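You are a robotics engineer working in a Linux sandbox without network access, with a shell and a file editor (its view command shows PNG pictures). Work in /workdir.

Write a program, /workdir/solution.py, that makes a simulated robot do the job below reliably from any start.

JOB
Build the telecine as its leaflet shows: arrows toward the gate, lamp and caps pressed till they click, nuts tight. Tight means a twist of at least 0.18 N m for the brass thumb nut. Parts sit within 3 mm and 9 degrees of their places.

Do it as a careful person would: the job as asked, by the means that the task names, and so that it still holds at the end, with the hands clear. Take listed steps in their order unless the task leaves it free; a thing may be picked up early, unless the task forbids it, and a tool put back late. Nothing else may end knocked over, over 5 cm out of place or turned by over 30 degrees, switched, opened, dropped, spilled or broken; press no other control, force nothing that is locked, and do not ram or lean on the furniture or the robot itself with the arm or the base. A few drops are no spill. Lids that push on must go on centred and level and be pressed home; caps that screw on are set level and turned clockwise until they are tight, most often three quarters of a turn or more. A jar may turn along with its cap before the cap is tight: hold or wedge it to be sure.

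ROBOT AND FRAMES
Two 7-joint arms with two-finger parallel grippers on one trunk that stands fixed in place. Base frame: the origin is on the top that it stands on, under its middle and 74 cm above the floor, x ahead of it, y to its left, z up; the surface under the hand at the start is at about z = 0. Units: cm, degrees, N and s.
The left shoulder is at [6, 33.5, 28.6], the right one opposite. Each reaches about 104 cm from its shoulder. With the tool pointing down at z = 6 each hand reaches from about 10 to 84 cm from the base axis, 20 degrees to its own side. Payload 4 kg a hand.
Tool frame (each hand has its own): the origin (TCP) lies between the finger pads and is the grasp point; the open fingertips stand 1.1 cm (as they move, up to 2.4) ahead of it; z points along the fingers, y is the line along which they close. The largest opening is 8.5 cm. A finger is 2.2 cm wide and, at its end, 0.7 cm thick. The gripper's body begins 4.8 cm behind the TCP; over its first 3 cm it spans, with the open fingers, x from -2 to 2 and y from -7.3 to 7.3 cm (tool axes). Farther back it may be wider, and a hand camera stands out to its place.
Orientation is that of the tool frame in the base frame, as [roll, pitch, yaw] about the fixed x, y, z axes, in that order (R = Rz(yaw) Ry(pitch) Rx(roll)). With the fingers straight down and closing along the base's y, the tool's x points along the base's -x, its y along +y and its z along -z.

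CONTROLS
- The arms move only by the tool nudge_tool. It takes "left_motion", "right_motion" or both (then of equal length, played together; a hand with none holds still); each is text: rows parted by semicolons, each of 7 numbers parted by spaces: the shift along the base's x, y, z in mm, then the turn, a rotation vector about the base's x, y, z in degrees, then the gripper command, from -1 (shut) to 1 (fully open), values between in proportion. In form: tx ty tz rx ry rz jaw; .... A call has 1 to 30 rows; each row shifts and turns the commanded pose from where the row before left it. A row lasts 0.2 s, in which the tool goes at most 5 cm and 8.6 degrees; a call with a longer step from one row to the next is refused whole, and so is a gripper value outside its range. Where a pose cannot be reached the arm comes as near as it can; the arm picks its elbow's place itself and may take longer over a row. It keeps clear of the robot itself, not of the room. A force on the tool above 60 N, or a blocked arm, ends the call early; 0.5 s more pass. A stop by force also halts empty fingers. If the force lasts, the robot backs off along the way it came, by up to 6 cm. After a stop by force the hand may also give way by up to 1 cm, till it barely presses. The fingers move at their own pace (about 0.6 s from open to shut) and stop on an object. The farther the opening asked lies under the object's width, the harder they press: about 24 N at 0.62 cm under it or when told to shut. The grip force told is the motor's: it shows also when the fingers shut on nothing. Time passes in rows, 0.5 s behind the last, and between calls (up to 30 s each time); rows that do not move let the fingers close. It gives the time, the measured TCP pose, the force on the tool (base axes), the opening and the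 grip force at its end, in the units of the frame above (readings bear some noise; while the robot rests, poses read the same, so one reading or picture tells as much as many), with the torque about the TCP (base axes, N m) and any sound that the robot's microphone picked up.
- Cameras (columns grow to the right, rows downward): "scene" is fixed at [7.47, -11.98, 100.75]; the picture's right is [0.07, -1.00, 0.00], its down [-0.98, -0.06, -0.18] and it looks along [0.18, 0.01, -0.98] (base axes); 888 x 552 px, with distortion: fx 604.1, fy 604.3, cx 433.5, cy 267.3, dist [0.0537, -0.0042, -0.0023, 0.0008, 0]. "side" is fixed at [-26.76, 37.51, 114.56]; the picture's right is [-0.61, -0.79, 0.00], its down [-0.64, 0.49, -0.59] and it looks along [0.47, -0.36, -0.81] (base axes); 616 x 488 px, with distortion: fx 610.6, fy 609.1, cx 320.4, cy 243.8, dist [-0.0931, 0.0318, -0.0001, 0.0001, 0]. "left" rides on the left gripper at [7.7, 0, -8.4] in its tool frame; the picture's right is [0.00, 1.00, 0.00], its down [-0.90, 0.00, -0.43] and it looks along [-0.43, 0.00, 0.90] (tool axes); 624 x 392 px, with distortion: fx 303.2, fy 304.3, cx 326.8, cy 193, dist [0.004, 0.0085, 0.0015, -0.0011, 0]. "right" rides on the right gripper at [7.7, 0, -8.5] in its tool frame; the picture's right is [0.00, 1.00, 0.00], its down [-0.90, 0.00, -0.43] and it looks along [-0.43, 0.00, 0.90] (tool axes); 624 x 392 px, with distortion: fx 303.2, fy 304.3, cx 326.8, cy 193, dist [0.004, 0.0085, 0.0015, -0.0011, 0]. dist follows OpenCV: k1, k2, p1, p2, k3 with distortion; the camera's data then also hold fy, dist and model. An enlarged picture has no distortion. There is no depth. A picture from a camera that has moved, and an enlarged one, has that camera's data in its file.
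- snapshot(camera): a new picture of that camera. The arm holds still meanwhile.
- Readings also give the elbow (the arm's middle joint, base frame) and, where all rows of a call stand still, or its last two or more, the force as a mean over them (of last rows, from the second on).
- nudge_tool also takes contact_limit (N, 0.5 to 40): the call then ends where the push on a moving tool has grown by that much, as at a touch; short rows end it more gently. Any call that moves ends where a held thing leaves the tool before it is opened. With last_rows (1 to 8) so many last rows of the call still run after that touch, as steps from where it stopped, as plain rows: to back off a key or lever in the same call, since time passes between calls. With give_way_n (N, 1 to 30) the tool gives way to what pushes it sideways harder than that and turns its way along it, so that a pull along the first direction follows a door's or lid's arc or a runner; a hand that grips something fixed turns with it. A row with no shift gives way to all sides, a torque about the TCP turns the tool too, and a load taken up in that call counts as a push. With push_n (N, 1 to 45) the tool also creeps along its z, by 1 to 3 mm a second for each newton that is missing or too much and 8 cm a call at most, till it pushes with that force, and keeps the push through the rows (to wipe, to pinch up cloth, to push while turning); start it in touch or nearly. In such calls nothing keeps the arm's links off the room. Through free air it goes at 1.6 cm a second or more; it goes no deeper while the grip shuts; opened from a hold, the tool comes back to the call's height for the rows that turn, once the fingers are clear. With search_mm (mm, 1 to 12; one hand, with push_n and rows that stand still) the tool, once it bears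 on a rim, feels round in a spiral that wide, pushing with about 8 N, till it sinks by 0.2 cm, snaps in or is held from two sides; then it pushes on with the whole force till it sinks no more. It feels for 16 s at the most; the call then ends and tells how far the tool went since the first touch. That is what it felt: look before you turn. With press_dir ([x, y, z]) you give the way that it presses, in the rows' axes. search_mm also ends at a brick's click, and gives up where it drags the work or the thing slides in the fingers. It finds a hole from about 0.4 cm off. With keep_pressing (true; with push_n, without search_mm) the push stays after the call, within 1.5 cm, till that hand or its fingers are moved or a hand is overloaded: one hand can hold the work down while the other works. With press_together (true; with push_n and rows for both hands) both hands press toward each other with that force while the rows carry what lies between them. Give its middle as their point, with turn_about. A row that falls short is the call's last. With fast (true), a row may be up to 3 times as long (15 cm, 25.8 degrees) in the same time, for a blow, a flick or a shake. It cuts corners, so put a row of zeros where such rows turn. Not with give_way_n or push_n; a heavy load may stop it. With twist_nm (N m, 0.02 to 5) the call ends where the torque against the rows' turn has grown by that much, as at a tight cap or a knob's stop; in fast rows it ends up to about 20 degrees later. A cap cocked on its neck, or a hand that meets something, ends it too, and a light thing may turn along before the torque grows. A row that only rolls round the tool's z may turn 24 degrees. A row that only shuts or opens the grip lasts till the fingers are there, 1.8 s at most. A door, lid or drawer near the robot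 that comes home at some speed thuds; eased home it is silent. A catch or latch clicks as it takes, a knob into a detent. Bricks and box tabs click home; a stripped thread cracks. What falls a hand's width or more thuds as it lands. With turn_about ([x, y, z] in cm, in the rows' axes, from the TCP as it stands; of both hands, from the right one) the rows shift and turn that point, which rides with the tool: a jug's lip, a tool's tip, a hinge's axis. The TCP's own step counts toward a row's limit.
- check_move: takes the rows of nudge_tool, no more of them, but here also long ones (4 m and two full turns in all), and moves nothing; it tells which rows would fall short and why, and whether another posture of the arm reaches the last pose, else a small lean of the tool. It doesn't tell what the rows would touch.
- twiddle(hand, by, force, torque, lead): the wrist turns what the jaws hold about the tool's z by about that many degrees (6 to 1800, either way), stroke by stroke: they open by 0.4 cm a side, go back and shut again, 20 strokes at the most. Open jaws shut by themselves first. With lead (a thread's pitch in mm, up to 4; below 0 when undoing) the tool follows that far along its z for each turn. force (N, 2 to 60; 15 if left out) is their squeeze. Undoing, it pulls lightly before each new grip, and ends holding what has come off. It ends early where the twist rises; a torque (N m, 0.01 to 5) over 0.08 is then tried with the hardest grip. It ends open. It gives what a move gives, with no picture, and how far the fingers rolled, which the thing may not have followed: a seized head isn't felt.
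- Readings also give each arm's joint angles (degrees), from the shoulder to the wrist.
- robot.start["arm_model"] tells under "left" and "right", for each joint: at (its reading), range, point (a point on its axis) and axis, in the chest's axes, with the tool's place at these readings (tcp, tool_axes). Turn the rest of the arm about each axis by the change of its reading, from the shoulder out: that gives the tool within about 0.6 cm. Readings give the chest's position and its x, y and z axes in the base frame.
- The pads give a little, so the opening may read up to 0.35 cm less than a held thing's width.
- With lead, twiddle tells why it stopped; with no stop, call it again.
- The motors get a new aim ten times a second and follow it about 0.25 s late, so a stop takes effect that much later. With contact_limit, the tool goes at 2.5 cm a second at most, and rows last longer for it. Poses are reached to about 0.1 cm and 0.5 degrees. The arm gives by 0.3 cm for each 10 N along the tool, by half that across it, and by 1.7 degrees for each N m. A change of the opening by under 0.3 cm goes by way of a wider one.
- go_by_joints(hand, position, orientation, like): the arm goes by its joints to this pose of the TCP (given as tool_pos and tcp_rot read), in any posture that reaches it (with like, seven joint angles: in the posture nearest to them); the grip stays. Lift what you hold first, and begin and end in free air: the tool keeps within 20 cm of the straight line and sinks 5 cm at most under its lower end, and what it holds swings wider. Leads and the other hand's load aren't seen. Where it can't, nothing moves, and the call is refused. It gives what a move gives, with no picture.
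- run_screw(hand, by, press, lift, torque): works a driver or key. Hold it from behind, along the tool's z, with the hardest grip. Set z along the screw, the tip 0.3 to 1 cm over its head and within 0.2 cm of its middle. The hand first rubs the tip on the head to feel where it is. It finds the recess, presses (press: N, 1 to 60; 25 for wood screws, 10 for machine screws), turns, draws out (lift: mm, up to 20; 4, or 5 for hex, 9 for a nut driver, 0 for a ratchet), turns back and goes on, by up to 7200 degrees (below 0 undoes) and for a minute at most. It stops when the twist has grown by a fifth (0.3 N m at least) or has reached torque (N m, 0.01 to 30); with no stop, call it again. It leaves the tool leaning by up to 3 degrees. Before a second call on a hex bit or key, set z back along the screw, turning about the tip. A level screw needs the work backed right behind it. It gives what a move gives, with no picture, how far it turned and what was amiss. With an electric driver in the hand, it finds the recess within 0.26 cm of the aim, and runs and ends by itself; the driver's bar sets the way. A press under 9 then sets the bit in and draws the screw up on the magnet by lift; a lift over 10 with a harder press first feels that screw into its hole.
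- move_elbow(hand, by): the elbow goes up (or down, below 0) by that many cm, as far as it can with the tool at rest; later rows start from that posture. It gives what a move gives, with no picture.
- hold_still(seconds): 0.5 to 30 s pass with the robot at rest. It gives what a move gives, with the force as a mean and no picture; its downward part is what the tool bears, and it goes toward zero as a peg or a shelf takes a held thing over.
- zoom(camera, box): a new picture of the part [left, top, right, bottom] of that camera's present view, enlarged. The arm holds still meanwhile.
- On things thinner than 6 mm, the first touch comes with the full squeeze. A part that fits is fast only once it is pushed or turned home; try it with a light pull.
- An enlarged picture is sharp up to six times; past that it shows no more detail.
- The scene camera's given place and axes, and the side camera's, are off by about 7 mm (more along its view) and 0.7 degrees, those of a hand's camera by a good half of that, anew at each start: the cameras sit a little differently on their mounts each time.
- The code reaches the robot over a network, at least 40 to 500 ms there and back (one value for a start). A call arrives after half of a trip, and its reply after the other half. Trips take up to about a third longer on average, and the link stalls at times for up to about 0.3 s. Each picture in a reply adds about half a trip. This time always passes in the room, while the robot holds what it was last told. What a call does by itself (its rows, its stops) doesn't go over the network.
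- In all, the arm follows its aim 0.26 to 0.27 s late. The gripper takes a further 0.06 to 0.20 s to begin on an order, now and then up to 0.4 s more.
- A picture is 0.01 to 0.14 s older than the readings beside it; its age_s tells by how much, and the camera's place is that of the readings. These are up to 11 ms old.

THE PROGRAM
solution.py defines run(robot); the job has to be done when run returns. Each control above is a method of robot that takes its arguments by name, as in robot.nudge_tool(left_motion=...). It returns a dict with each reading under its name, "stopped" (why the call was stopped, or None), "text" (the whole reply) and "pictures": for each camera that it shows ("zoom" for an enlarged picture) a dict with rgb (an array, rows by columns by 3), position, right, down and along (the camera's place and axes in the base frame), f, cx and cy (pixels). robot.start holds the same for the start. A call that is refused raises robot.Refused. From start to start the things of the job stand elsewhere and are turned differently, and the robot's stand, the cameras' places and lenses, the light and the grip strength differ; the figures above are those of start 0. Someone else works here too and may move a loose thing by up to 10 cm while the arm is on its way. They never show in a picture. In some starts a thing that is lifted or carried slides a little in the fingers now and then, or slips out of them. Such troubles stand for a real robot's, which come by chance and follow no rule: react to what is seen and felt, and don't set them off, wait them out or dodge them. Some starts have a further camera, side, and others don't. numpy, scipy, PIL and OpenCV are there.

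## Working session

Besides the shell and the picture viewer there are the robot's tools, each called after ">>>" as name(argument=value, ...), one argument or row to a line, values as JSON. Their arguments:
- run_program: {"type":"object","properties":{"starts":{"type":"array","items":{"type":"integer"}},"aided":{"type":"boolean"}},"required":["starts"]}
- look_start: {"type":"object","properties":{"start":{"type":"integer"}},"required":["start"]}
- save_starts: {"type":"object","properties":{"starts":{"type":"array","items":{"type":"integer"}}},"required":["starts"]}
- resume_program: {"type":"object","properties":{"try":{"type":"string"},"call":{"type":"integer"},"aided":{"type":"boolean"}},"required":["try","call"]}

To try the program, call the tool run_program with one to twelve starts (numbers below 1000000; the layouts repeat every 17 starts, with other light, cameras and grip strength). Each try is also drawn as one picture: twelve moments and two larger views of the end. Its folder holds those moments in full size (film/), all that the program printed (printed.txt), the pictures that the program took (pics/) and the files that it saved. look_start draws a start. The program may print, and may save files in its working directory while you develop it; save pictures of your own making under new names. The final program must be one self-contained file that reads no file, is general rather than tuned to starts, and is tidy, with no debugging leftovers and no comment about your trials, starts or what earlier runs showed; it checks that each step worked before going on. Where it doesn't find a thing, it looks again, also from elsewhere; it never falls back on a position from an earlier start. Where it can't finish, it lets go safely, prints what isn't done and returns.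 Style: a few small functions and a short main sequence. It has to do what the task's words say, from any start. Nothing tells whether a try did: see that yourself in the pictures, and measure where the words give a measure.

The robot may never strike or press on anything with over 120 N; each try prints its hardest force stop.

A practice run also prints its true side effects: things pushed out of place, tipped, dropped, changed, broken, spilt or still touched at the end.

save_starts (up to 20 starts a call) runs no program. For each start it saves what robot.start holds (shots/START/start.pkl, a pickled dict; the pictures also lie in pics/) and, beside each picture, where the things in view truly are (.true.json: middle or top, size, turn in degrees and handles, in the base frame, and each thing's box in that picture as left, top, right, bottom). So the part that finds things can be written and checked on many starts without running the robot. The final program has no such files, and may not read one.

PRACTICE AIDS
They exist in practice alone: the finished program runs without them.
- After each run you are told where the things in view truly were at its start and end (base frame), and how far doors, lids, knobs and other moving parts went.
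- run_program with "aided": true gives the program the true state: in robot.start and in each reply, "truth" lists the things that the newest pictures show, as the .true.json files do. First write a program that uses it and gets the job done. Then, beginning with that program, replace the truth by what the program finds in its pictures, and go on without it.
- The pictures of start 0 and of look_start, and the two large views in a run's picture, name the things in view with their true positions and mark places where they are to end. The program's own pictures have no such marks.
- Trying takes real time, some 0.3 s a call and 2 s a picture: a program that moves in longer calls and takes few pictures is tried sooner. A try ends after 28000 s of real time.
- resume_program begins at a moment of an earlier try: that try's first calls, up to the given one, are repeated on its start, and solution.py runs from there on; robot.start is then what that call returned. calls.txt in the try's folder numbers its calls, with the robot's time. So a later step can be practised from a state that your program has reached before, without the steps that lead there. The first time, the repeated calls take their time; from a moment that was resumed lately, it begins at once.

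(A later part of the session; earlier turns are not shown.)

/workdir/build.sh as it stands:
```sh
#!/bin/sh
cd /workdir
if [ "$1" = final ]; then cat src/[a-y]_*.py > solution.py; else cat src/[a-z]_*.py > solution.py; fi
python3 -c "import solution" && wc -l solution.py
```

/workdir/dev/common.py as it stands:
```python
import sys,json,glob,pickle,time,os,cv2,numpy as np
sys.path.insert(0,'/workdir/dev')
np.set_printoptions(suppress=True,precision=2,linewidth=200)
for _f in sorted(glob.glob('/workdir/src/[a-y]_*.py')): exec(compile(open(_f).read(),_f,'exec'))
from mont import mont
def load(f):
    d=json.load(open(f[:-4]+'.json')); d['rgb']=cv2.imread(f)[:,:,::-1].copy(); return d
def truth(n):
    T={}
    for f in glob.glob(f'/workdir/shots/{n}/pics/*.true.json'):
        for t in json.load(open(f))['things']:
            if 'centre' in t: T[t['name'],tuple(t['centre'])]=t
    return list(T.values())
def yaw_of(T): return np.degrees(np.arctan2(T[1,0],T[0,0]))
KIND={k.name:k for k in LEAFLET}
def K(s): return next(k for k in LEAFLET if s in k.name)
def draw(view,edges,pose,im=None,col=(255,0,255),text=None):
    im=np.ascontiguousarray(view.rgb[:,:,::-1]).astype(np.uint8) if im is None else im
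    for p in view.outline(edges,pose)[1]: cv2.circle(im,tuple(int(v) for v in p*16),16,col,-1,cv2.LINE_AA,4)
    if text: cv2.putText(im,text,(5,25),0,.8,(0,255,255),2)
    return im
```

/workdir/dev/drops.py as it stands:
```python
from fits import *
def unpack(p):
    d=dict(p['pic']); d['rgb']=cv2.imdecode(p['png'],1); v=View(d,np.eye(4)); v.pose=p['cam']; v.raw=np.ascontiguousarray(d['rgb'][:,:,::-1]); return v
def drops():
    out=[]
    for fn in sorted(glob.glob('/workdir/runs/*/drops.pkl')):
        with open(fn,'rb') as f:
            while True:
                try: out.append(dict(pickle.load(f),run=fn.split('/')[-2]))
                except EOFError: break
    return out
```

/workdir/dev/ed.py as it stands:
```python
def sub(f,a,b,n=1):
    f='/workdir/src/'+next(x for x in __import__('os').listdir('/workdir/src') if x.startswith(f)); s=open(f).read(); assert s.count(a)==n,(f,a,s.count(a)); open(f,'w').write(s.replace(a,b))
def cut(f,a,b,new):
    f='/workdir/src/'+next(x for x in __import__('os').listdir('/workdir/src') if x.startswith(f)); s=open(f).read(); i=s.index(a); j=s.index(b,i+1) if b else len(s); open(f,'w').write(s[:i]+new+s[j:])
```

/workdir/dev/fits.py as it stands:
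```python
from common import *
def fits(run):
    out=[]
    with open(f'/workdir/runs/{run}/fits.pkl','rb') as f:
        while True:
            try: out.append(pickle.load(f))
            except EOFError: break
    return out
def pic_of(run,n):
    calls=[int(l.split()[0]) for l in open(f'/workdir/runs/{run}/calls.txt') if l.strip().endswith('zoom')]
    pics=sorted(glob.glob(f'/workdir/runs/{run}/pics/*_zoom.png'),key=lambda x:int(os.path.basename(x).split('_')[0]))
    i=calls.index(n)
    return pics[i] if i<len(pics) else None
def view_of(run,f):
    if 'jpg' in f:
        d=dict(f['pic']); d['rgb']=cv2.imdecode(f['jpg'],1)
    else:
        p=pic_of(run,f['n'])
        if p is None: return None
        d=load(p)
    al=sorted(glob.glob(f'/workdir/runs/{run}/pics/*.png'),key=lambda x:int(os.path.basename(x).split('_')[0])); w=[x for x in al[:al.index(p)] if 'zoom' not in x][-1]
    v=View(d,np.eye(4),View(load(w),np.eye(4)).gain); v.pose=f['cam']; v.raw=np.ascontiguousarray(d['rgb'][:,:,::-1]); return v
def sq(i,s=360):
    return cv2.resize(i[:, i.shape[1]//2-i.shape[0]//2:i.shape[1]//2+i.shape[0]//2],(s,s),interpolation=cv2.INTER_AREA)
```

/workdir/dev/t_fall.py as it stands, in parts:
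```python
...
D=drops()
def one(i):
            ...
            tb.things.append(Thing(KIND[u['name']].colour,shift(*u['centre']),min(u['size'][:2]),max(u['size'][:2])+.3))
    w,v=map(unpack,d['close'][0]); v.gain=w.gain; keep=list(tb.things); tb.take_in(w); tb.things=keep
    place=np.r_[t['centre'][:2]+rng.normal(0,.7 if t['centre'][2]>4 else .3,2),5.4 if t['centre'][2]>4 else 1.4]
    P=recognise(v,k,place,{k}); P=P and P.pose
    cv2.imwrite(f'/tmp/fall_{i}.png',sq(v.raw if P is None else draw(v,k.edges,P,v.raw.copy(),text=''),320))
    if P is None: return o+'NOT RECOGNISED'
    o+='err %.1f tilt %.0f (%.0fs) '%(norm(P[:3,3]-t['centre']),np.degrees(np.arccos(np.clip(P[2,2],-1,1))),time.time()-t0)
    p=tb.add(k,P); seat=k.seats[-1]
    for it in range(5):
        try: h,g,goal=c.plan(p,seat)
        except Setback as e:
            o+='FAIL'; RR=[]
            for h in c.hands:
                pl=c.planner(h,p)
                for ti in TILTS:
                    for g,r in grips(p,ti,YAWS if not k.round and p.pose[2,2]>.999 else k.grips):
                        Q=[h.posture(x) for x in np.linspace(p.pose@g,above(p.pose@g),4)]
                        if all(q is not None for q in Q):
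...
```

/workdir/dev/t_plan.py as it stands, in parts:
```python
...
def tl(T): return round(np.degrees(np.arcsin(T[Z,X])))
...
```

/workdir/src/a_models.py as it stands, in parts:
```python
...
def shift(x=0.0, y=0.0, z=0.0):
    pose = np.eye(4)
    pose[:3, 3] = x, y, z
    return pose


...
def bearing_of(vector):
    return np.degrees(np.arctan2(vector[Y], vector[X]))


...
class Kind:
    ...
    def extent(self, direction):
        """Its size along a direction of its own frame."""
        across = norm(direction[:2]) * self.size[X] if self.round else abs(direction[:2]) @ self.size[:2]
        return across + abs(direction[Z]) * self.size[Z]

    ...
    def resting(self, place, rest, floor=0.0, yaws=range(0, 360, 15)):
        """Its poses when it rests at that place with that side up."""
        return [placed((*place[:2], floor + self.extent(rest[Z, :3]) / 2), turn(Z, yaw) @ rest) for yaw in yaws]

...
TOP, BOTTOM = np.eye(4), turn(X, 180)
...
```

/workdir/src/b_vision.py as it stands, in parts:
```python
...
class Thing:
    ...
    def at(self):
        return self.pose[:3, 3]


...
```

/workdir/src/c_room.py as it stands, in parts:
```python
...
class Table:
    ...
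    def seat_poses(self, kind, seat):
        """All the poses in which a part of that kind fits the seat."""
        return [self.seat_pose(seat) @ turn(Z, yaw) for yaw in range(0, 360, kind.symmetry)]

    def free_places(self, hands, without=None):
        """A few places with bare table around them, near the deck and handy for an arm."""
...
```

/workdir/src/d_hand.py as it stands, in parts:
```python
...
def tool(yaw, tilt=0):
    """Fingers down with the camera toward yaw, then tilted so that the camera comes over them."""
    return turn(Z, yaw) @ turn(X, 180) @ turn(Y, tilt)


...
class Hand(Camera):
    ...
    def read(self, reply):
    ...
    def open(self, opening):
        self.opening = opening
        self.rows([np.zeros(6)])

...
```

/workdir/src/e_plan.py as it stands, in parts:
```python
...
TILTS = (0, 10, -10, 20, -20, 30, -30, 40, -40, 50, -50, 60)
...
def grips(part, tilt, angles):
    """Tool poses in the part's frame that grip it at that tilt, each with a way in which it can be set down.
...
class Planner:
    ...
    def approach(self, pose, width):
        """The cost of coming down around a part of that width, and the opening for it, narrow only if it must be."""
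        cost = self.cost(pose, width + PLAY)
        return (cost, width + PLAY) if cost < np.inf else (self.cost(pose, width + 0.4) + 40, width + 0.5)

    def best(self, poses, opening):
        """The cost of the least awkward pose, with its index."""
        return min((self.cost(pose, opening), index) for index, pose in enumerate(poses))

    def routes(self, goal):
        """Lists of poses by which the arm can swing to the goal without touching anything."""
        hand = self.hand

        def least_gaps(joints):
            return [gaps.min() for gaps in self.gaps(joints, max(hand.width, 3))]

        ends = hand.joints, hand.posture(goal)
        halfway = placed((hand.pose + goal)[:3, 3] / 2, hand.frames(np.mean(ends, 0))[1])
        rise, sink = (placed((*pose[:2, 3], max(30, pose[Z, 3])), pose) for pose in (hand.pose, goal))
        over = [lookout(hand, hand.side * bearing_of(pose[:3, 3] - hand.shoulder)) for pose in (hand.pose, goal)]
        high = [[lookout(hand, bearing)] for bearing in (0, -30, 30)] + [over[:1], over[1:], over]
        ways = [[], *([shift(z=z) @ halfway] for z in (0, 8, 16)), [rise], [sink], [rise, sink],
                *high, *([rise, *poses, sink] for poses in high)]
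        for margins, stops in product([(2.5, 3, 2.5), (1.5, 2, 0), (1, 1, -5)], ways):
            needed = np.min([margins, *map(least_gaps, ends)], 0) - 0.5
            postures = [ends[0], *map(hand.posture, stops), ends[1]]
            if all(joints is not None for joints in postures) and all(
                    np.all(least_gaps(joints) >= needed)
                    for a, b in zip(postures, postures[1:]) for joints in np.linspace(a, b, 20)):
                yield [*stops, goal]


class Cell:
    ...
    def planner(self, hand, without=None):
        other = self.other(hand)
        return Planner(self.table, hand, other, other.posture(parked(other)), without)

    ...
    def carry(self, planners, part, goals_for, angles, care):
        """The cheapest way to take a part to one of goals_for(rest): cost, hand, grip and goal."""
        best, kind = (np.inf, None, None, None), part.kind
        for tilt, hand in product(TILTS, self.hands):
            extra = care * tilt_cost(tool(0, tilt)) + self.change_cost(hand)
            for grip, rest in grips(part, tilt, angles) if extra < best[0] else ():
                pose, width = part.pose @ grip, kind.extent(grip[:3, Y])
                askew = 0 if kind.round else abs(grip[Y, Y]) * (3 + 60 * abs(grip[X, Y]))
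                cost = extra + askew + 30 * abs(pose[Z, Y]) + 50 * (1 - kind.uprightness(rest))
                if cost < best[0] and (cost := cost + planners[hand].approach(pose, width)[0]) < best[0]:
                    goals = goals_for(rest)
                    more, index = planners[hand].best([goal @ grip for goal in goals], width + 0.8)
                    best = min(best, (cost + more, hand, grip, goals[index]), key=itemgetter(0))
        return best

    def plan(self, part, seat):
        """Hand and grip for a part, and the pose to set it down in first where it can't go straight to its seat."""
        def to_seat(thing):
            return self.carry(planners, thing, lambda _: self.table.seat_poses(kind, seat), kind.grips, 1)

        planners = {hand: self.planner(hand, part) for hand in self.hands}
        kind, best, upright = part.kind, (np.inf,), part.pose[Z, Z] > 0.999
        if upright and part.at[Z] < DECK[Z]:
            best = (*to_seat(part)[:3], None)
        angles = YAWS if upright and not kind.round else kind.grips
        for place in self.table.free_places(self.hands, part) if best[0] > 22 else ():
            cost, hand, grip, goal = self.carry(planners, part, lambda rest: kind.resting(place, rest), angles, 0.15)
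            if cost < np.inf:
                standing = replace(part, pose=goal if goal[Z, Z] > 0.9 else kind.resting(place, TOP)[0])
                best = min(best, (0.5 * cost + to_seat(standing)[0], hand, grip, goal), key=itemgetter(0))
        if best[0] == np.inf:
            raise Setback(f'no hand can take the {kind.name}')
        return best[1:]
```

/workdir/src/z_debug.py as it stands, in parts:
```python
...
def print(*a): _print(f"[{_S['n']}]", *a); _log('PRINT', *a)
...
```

```bash
cd /workdir && cat dev/t_plan.py && timeout 550 python3 dev/t_fall.py 28 45 51
```

```text
exec(open('/workdir/dev/common.py').read())
class R: pass
def setup(n):
    r=R(); r.start=pickle.load(open(f'shots/{n}/start.pkl','rb')); c=Cell(r); tb=c.table
    ns=[m for m in (n%17,n%17+17,n%17+34) if os.path.exists(f'shots/{m}')]
    T=[]
    for t in sum((truth(m) for m in ns),[]):
        if not any(u['name']==t['name'] and norm(np.subtract(u['centre'],t['centre']))<1 for u in T): T.append(t)
    b=[t for t in T if t['name']=='telecine base'][-1]; tb.deck=shift(*b['centre'][:2])@turn(Z,b['yaw'])
    if n%17==10: T.append(dict(name='black roller cap',centre=[7.2,-43.8,.8],yaw=0))
    for m in ns:
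        pic=load(f'shots/{m}/pics/000_scene.png'); v=View(pic,np.eye(4)); d=spot_decks(v)[0]
        tb.take_in(View(pic,inv(v.pose)@tb.deck@inv(d)@v.pose))
    for t in T:
        if t['name'] in KIND:
            k=KIND[t['name']]; tb.things=[x for x in tb.things if norm(x.at[:2]-t['centre'][:2])>2.5]
            tb.things.append(Thing(k.colour,shift(*t['centre'])@turn(Z,t.get('yaw',0)+{'red':90,'blue':180}.get(k.colour,0)),3,3,kind=k))
            tb.bare|=(norm(GRID[...,:2]-t['centre'][:2],axis=-1)<3.5)
    hull=np.zeros(tb.bare.shape,np.uint8); cv2.fillConvexPoly(hull,cv2.convexHull(np.argwhere(ndimage.binary_opening(tb.bare,iterations=3))[:,::-1].astype(np.int32)),1)
    D=cdist(GRID[...,:2].reshape(-1,2),[(6,33),(6,-33),(.5,0)]).reshape(*hull.shape,3)-[5,5,6.5]
    tb.bare|=(hull>0)&(D.min(-1)>0)&(GRID[...,0]<42)&(GRID[...,1]<15)
    tb.take_in(View(dict(pic,rgb=pic['rgb']*0),np.eye(4)))
    for h in c.hands: h.joints=h.posture(parked(h)); h.pose=parked(h)
    return c
def tl(T): return round(np.degrees(np.arcsin(T[Z,X])))
if __name__=='__main__':
  for n in map(int,sys.argv[1:]):
    c=setup(n); tb=c.table; out=[]; t0=time.time()
    for k in LEAFLET:
        for seat in k.seats:
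            ps=[x for x in tb.things if x.kind is k]
            if not ps: out.append('none'); continue
            p=ps[0]; o=k.name.split()[0][:4]+':'
            for it in range(3):
                try: h,g,goal=c.plan(p,seat)
                except Setback as e: o+='FAIL%s'%p.at[:2]; break
                cost=c.carry({h:c.planner(h,p) for h in c.hands},p,lambda _:tb.seat_poses(k,seat),k.grips,1)
                c.working=h; h.calibrated=True; o+='%s%s(%.0f)'%(h.name[0].upper(),tl(p.pose@g) or '',cost[0])
                for G in (p.pose@g,(cost[3] if goal is None else goal)@g):
                    rt=next(c.planner(h).routes(above(G)),None); o+='!' if rt is None else '+'*(len(rt)-1)
                    h.pose=above(G); h.joints=h.posture(h.pose)
                if goal is None: break
                o+='>%s'%goal[:2,3].round(); p.pose=goal
            tb.things.remove(p); tb.seated.append((k,seat)); out.append(o)
    print(n,'%.0fs'%(time.time()-t0),*out,flush=True)
28 green  [44.0, -11.1, 1.3] t90: err 0.1 tilt 90 (6s) FAIL
    l 0 [0. 1. 0.] 0 [ 1.08 23.67  0.25]
    l 0 [-0. -1.  0.] 0 [ 1.08 23.67  6.31]
    l 10 [0. 1. 0.] 0 [ 0.95 22.18  2.66] 11s
45 blue l [14.2, 10.7, 1.6] t0: err 0.0 tilt 0 (6s) FAIL
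    l 10 [1. 0. 0.] 1 [1.78 6.6  9.96]
    l 10 [1.  0.3 0. ] 1 [1.81 6.21 8.8 ]
    l 10 [-0.9 -0.5  0. ] 1 [1.81 5.8  9.09] 13s
51 red fi [18.3, 0.0, 2.2] t90: err 0.2 tilt 90 (7s)  L0>-43,up-0 L0>0,up-0 L0>0,up-0 L0>0,up-0 L0>0,up-0 22s
```

```bash
cd /workdir && cat > dev/tmp.py <<'E'
import sys; sys.argv=sys.argv[:1]
src=open('/workdir/dev/t_fall.py').read().split("if __name__=='__main__':\n    for r in Pool")[0]
src=src.replace("    for it in range(5):\n        try: h,g,goal=c.plan(p,seat)","    return c,p,seat,k\n    for it in range(5):\n        try: h,g,goal=c.plan(p,seat)")
exec(src)
for i in (28,45,51):
    c,p,seat,k=one(i); tb=c.table
    print(i,D[i]['run'],k.name,p.pose.round(2),'deck',tb.deck[:2,3], [(a.name[:4]) for a,_ in tb.seated])
    print([(t.colour,t.at.round(1)) for t in tb.things])
    planners={h:c.planner(h,p) for h in c.hands}
    for place in tb.free_places(c.hands,p):
        cost,hand,grip,goal=c.carry(planners,p,lambda rest:k.resting(place,rest),k.grips,0.15)
        st=replace(p,pose=k.resting(place,TOP)[0])
        print(' place',place,cost,hand and hand.name, None if goal is None else goal[2,:3].round(1), c.carry(planners,st,lambda _:tb.seat_poses(k,seat),k.grips,1)[0])
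E
timeout 550 python3 dev/tmp.py
```

```text
28 014_start28 green lens block [[ -0.    -0.16  -0.99  43.93]
 [ -0.    -0.99   0.16 -11.12]
 [ -1.     0.     0.     1.3 ]
 [  0.     0.     0.     1.  ]] deck [31.36 -2.98] ['stee', 'bras']
[('plain', array([42. , 39.3,  1.4])), ('plain', array([33.1, 39.6,  1.4])), ('plain', array([24.2, 39.5,  1.4])), ('plain', array([12.2,  2.4,  1.2])), ('orange', array([46. , -2. ,  1.2])), ('plain', array([16.7, 18.5,  1.2])), ('orange', array([14.5, -3.8,  1.2])), ('plain', array([28.8, -5.7,  5.9])), ('red', array([34.5,  3.5,  6.2])), ('plain', array([ 23.9, -23.3,   0.8])), ('brass', array([48.3,  8.3,  0.7])), ('plain', array([ 28.3, -22.2,   0.8])), ('blue', array([ 15.1, -11.4,   1.6])), ('green', array([ 43.9, -11.1,   1.3]))]
 place [32.  18.5  0. ] 64.20435320420684 left [-1.  0.  0.] inf
 place [44. 17.  0.] 63.70862552357986 left [-1.  0. -0.] inf
 place [17.  8.  0.] 63.865120378765624 right [-1.  0.  0.] inf
 place [ 38. -25.   0.] 63.78737258643389 right [-1.  0.  0.] inf
45 014_start32 blue lamp block [[ 0.09 -1.    0.   14.22]
 [ 1.    0.09  0.   10.67]
 [ 0.    0.    1.    1.6 ]
 [ 0.    0.    0.    1.  ]] deck [29.05 -6.21] ['stee', 'bras']
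[('plain', array([41.9, 29.4,  1.4])), ('plain', array([33.1, 29.5,  1.4])), ('plain', array([30.8, 14.3,  1.2])), ('orange', array([ 16. , -22.1,   1.2])), ('plain', array([45. , -1.2,  1.2])), ('orange', array([ 13.5, -14.8,   1.2])), ('plain', array([ 25.9, -14.2,   5.7])), ('red', array([ 42.6, -19.4,   0.7])), ('green', array([24.3, -9.7,  5.5])), ('plain', array([ 41.2, -43.5,   0.8])), ('brass', array([26.7, -7.3,  5.7])), ('plain', array([ 47.7, -15.1,   0.8])), ('blue', array([14.2, 10.7,  1.6]))]
 place [42.5 14.   0. ] 8.579307846952577 left [0. 0. 1.] inf
 place [14.   6.5  0. ] 9.812577869080096 right [0. 0. 1.] inf
 place [14.  -5.5  0. ] 9.637962471521782 left [0. 0. 1.] inf
 place [ 42.5 -10.    0. ] 8.935923251229081 right [0. 0. 1.] inf
51 014_start33 red film gate [[-0.49 -0.46 -0.74 18.2 ]
 [-0.54 -0.51  0.67  0.  ]
 [-0.69  0.73  0.    2.37]
 [ 0.    0.    0.    1.  ]] deck [31.58 -2.96] ['stee', 'bras']
[('plain', array([41.9, 39.7,  1.4])), ('plain', array([33.1, 39.8,  1.4])), ('plain', array([24. , 39.8,  1.4])), ('plain', array([44.9, 11. ,  1.2])), ('orange', array([ 44.5, -17.5,   1.2])), ('plain', array([17.1, 17.1,  1.2])), ('orange', array([ 18.8, -14.9,   1.2])), ('plain', array([16.7, -2.6,  1.5])), ('green', array([ 39.7, -29.3,   1.6])), ('plain', array([ 31.5, -30.1,   0.8])), ('brass', array([39.6, 26. ,  0.7])), ('plain', array([ 39.3, -23.9,   0.8])), ('blue', array([ 20.7, -20.7,   1.6])), ('red', array([18.2,  0. ,  2.4]))]
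 place [12.5  6.5  0. ] 59.67153853306547 left [-0.  1. -0.] 13.411091635629539
 place [32.  18.5  0. ] 57.43383566965944 left [-0.  1. -0.] 7.927344238884933
 place [47.   0.5  0. ] 59.20419414184362 left [-0.  1. -0.] 8.802474419375145
 place [ 32. -22.   0.] 60.15822244764125 right [-0.  1. -0.] 10.426921871494324
```

```bash
cd /workdir && cat > dev/tmp.py <<'E'
import sys; sys.argv=sys.argv[:1]
src=open('/workdir/dev/t_fall.py').read().split("if __name__=='__main__':\n    for r in Pool")[0]
src=src.replace("    for it in range(5):\n        try: h,g,goal=c.plan(p,seat)","    return c,p,seat,k\n    for it in range(5):\n        try: h,g,goal=c.plan(p,seat)")
exec(src)
for i in (51,):
  c,p,seat,k=one(i); tb=c.table
  for it in range(3):
    h,g,goal=c.plan(p,seat); print('PLAN',h.name,tl(p.pose@g),goal); p.pose=goal
    planners={h:c.planner(h,p) for h in c.hands}
    for place in tb.free_places(c.hands,p):
        cost,hand,grip,goal=c.carry(planners,p,lambda rest:k.resting(place,rest),k.grips,0.15)
        st=replace(p,pose=goal if goal[2,2]>.9 else k.resting(place,TOP)[0])
        print(' place',place,cost,hand and hand.name, None if goal is None else goal[2,:3].round(1), c.carry(planners,st,lambda _:tb.seat_poses(k,seat),k.grips,1)[0])
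    for ti in TILTS:
        for g,r in grips(p,ti,k.grips):
            if r[2,2]>.9: print(ti,g[:3,1].round(1),[planners[h].approach(p.pose@g,k.extent(g[:3,1])) for h in c.hands])
E
timeout 550 python3 dev/tmp.py
```

```text
PLAN left 0 [[-0.97 -0.   -0.26 32.  ]
 [-0.26 -0.    0.97 18.5 ]
 [-0.    1.   -0.    2.3 ]
 [ 0.    0.    0.    1.  ]]
 place [12.5  6.5  0. ] 58.89367056091993 left [-0.  1. -0.] 13.411091635629539
 place [32.  18.5  0. ] 56.42800405659301 left [-0.  1. -0.] 7.927344238884933
 place [47.   0.5  0. ] 57.19302077816458 left [-0.  1. -0.] 8.802474419375145
 place [ 32. -22.   0.] 58.833512453300884 left [-0.  1. -0.] 10.426921871494324
30 [1. 0. 0.] [(inf, np.float64(1.9)), (inf, np.float64(1.9))]
-30 [-1.  0.  0.] [(inf, np.float64(1.9000000000000006)), (inf, np.float64(1.9000000000000006))]
40 [1. 0. 0.] [(inf, np.float64(1.9)), (inf, np.float64(1.9))]
-40 [-1.  0.  0.] [(inf, np.float64(1.9000000000000006)), (inf, np.float64(1.9000000000000006))]
50 [1. 0. 0.] [(inf, np.float64(1.9)), (inf, np.float64(1.9))]
-50 [-1.  0.  0.] [(inf, np.float64(1.9000000000000006)), (inf, np.float64(1.9000000000000006))]
60 [1. 0. 0.] [(inf, np.float64(1.9)), (inf, np.float64(1.9))]
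PLAN left 0 [[-0.5  -0.   -0.87 32.  ]
 [-0.87 -0.    0.5  18.5 ]
 [-0.    1.   -0.    2.3 ]
 [ 0.    0.    0.    1.  ]]
 place [12.5  6.5  0. ] 58.64929386138998 left [-0.  1. -0.] 13.411091635629539
 place [32.  18.5  0. ] 56.12615604323997 left [-0.  1. -0.] 7.927344238884933
 place [47.   0.5  0. ] 56.89117276481154 left [-0.  1. -0.] 8.802474419375145
 place [ 32. -22.   0.] 58.531664439947846 left [-0.  1. -0.] 10.426921871494324
30 [1. 0. 0.] [(inf, np.float64(1.9)), (np.float64(inf), np.float64(1.9))]
-30 [-1.  0.  0.] [(inf, np.float64(1.9000000000000006)), (np.float64(inf), np.float64(1.9000000000000006))]
40 [1. 0. 0.] [(inf, np.float64(1.9)), (np.float64(inf), np.float64(1.9))]
-40 [-1.  0.  0.] [(inf, np.float64(1.9000000000000006)), (np.float64(inf), np.float64(1.9000000000000006))]
50 [1. 0. 0.] [(inf, np.float64(1.9)), (np.float64(inf), np.float64(1.9))]
-50 [-1.  0.  0.] [(inf, np.float64(1.9000000000000006)), (np.float64(inf), np.float64(1.9000000000000006))]
60 [1. 0. 0.] [(inf, np.float64(1.9)), (np.float64(inf), np.float64(1.9))]
PLAN left 0 [[-0.5  -0.   -0.87 32.  ]
 [-0.87 -0.    0.5  18.5 ]
 [-0.    1.   -0.    2.3 ]
 [ 0.    0.    0.    1.  ]]
 place [12.5  6.5  0. ] 58.64929386138998 left [-0.  1. -0.] 13.411091635629539
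 place [32.  18.5  0. ] 56.12615604323997 left [-0.  1. -0.] 7.927344238884933
 place [47.   0.5  0. ] 56.89117276481154 left [-0.  1. -0.] 8.802474419375145
 place [ 32. -22.   0.] 58.531664439947846 left [-0.  1. -0.] 10.426921871494324
30 [1. 0. 0.] [(inf, np.float64(1.9)), (np.float64(inf), np.float64(1.9))]
-30 [-1.  0.  0.] [(inf, np.float64(1.9000000000000006)), (np.float64(inf), np.float64(1.9000000000000006))]
40 [1. 0. 0.] [(inf, np.float64(1.9)), (np.float64(inf), np.float64(1.9))]
-40 [-1.  0.  0.] [(inf, np.float64(1.9000000000000006)), (np.float64(inf), np.float64(1.9000000000000006))]
50 [1. 0. 0.] [(inf, np.float64(1.9)), (np.float64(inf), np.float64(1.9))]
-50 [-1.  0.  0.] [(inf, np.float64(1.9000000000000006)), (np.float64(inf), np.float64(1.9000000000000006))]
60 [1. 0. 0.] [(inf, np.float64(1.9)), (np.float64(inf), np.float64(1.9))]
```

```bash
cd /workdir && cp -r src src_020 && cat > dev/tmp.py <<'E'
exec(open('/workdir/dev/ed.py').read())
sub('e',"""                if cost < best[0] and (cost := cost + planners[hand].approach(pose, width)[0]) < best[0]:
                    goals = goals_for(rest)
                    more, index""","""                cost += planners[hand].approach(pose, width)[0] if cost < best[0] else 0
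                if cost < best[0] and (goals := goals_for(rest)):
                    more, index""")
sub('e',"""        planners = {hand: self.planner(hand, part) for hand in self.hands}
""","""        def at_place(rest):
            return [goal for goal in kind.resting(place, rest)
                    if abs(goal[Z, Z]) > 0.9 or any(planner.can_stand_up(goal) for planner in planners.values())]

        planners = {hand: self.planner(hand, part) for hand in self.hands}
""")
sub('e',"self.carry(planners, part, lambda rest: kind.resting(place, rest), angles, 0.15)","self.carry(planners, part, at_place, angles, 0.15)")
sub('e',"""    def best(self, poses, opening):""","""    def can_stand_up(self, lying):
        \"\"\"Tells whether the hand can come at a part that lies on its side from the end that belongs on top.\"\"\"
        return any(self.cost(shift(*lying[:2, 3], 3.5) @ tool(bearing_of(-tilt * lying[:3, Z]), tilt), 5) < np.inf
                   for tilt in (40, -40))

    def best(self, poses, opening):""")
sub('e',"(1, 1, -5)]","(1, 1, -2)]")
E
python3 dev/tmp.py && ./build.sh && (timeout 570 python3 dev/t_fall.py > /tmp/fall.txt; cat /tmp/fall.txt)
```

```text
1481 solution.py
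0 steel  [21.3, 6.8, 1.2] t0: err 0.0 tilt 0 (4s)  L0 5s
1 brass  [42.5, 8.2, 0.7] t0: err 0.0 tilt 0 (5s)  L0 5s
2 red fi [33.4, -6.1, 6.0] t45: err 0.0 tilt 45 (11s)  L0>-45,up1 L0 12s
3 green  [32.0, 9.4, 1.6] t0: err 0.0 tilt 0 (6s)  L0 6s
4 blue l [48.5, -8.9, 1.2] t90: err 0.1 tilt 90 (8s)  R-30>60,up1 R0 13s
5 orange [11.1, -29.7, 1.8] t90: err 0.2 tilt 90 (3s) FAIL
    l 60 [ 0.  0. -1.] 0 [ 0.82  0.36 16.92]
    l -50 [0. 0. 1.] 0 [ 0.2   0.28 16.86]
    l 50 [ 0.  0. -1.] 0 [ 0.95  0.28 16.86] 6s
6 black  [27.0, -7.4, 5.0] t180: err 0.0 tilt 180 (18s)  L40>-50,up-0 L-30>60,up1 L0 33s
7 white  [36.6, -7.4, 5.4] t0: err 0.1 tilt 0 (16s)  L0>0,up1 L0 24s
8 steel  [20.6, -26.2, 1.6] t90: err 0.2 tilt 90 (4s)  L-40>50,up-1 L0 8s
9 green  [51.5, 17.8, 1.3] t90: err 0.0 tilt 90 (5s)  L10>10,up0 L-30>60,up1 L0 11s
10 blue l [34.6, -34.1, 1.6] t180: err 0.1 tilt 180 (6s)  R-40>50,up0 L-40>50,up1 L0 13s
11 orange [38.2, 26.1, 1.2] t180: err 0.1 tilt 0 (3s)  L0 4s
12 black  [23.4, -14.9, 5.0] t0: err 0.1 tilt 0 (15s)  L0>0,up1 L0 20s
13 white  [35.3, -4.1, 5.3] t90: err 0.2 tilt 91 (15s)  L-39>51,up1 L0 24s
14 steel  [32.3, -12.7, 5.4] t180: err 0.1 tilt 0 (9s) FAIL
    l 40 [-1.   0.3  0. ] 1 [-0.05 14.46 15.07]
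    r -40 [ 1.  -0.3  0. ] 1 [-0.05 11.3  15.56]
    r 40 [-1.   0.3  0. ] 1 [-0.05 13.   15.56] 12s
15 brass  [36.4, -28.8, 4.9] t0: err 0.1 tilt 0 (9s)  R-10>-10,up1 R0 15s
16 red fi [24.4, -0.3, 0.7] t90: err 0.0 tilt 90 (4s)  L-10>-10,up0 L-30>60,up1 L0 10s
17 blue l [46.4, -20.3, 1.6] t0: err 0.1 tilt 0 (5s)  R0 5s
18 black  [15.2, -15.1, 0.8] t0: err 0.1 tilt 0 (4s)  L0 4s
19 steel  [26.2, 8.3, 1.2] t0: err 0.0 tilt 0 (3s)  L0 4s
20 brass  [31.6, 16.5, 0.7] t0: err 0.1 tilt 0 (2s)  L0 3s
21 red fi [-1.4, -7.5, 0.7] t90: err 0.1 tilt 90 (4s) FAIL
    l 10 [0. 1. 0.] 0 [ 0.9  -0.86 -0.08]
    l -10 [-0. -1.  0.] 0 [ 0.9  -0.86 -0.81]
    r 0 [-0. -1.  0.] 0 [ 0.84 -0.94  0.36] 5s
22 blue l [12.8, -28.3, 1.2] t90: err 0.1 tilt 90 (5s)  R-40>50,up1 R0 7s
23 orange [31.4, 0.7, 1.2] t0: err 0.1 tilt 0 (3s)  L0 3s
24 black  [19.4, -1.1, 0.8] t90: err 0.1 tilt 90 (4s)  L-10>-10,up-0 L40>-50,up1 L0 21s
25 white  [14.9, -19.1, 5.3] t90: err 0.1 tilt 90 (8s)  L-30>60,up-1 L0 13s
26 steel  [28.8, -5.7, 5.9] t21: err 0.1 tilt 22 (7s)  L0>17,up1 L0 12s
27 brass  [48.3, 8.3, 0.7] t180: err 0.1 tilt 180 (3s)  L40>-50,up-0 L40>-50,up1 L0 18s
28 green  [44.0, -11.1, 1.3] t90: err 0.1 tilt 90 (4s) FAIL
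    l 0 [0. 1. 0.] 0 [ 1.08 23.67  0.25]
    l 0 [-0. -1.  0.] 0 [ 1.08 23.67  6.31]
    l 10 [0. 1. 0.] 0 [ 0.95 22.18  2.66] 7s
29 orange [32.7, 18.9, 1.2] t0: err 0.2 tilt 0 (2s)  L0 3s
30 white  [16.5, -4.6, 1.2] t0: err 0.0 tilt 0 (3s)  L0 4s
31 brass  [30.0, 19.3, 0.7] t0: err 0.1 tilt 0 (3s)  L0 3s
32 red fi [50.7, -10.4, 0.7] t90: err 0.1 tilt 90 (4s)  L50>-40,up1 L0 8s
33 blue l [12.6, -11.4, 1.6] t0: err 0.1 tilt 0 (5s)  L0 5s
34 orange [42.8, -16.4, 1.9] t90: err 0.2 tilt 90 (3s)  L-10>-10,up-0 L-30>60,up1 L0 14s
35 black  [14.9, -1.2, 0.8] t0: err 0.0 tilt 0 (3s)  L0 3s
36 steel  [22.8, 2.9, 5.8] t90: err 0.1 tilt 90 (8s)  R-30>60,up-1 L0 12s
37 brass  [17.5, -9.0, 4.9] t180: err 0.2 tilt 180 (7s)  L-40>50,up0 L-40>50,up1 L0 25s
38 red fi [6.5, -0.2, 2.0] t180: err 0.1 tilt 180 (5s) FAIL
    r 50 [-0. -1.  0.] 0 [ 1.01 -0.81  0.37]
    r 40 [-0. -1.  0.] 0 [ 1.29 -0.84  0.35]
    r 30 [-0. -1.  0.] 0 [ 1.45 -0.88  0.3 ] 7s
39 orange [30.1, -33.2, 1.2] t0: err 0.1 tilt 0 (4s)  R-10 4s
40 black  [11.7, -17.2, 0.8] t180: err 0.2 tilt 180 (3s)  L-30>60,up0 L-30>60,up1 L0 14s
41 steel  [25.9, -14.2, 5.7] t90: NOT RECOGNISED
42 brass  [26.7, -7.3, 5.7] t20: err 0.2 tilt 15 (15s)  L0>-15,up1 L0 24s
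43 red fi [42.6, -19.4, 0.7] t90: err 0.1 tilt 90 (4s)  L10>10,up-0 R-30>60,up1 L0 14s
44 green  [24.3, -9.7, 5.5] t90: err 0.2 tilt 90 (11s)  L0>0,up0 R-30>60,up1 R0 17s
45 blue l [14.2, 10.7, 1.6] t0: err 0.0 tilt 0 (6s) FAIL
    l 10 [1. 0. 0.] 1 [1.78 6.6  9.96]
    l 10 [1.  0.3 0. ] 1 [1.81 6.21 8.8 ]
    l 10 [-0.9 -0.5  0. ] 1 [1.81 5.8  9.09] 11s
46 orange [28.0, 1.2, 5.4] t0: err 0.1 tilt 0 (10s)  L0>0,up1 L0 18s
47 black  [12.0, -4.8, 0.8] t0: err 0.1 tilt 0 (3s)  L0 4s
48 white  [28.3, 15.7, 1.2] t0: err 0.0 tilt 0 (4s)  L0 4s
49 steel  [17.2, -2.6, 1.6] t90: err 0.1 tilt 90 (3s)  L40>-50,up1 L0 9s
50 brass  [39.6, 26.0, 0.7] t180: err 0.1 tilt 180 (4s)  L40>-50,up-0 R40>-50,up1 R0 20s
51 red fi [18.3, 0.0, 2.2] t90: err 0.2 tilt 90 (10s)  L0>-43,up-0 L-40>50,up1 L0 16s
52 green  [29.3, 7.1, 5.8] t0: err 0.0 tilt 0 (13s)  L-20>-20,up1 L0 21s
53 blue l [29.9, 12.9, 1.2] t90: err 0.1 tilt 90 (6s)  L0>0,up0 L-40>50,up1 L0 14s
54 orange [37.1, 1.1, 5.4] t180: err 0.1 tilt 0 (13s)  L-10>-10,up1 L0 22s
55 black  [37.2, -23.8, 0.8] t0: err 0.1 tilt 0 (7s)  R0 7s
```

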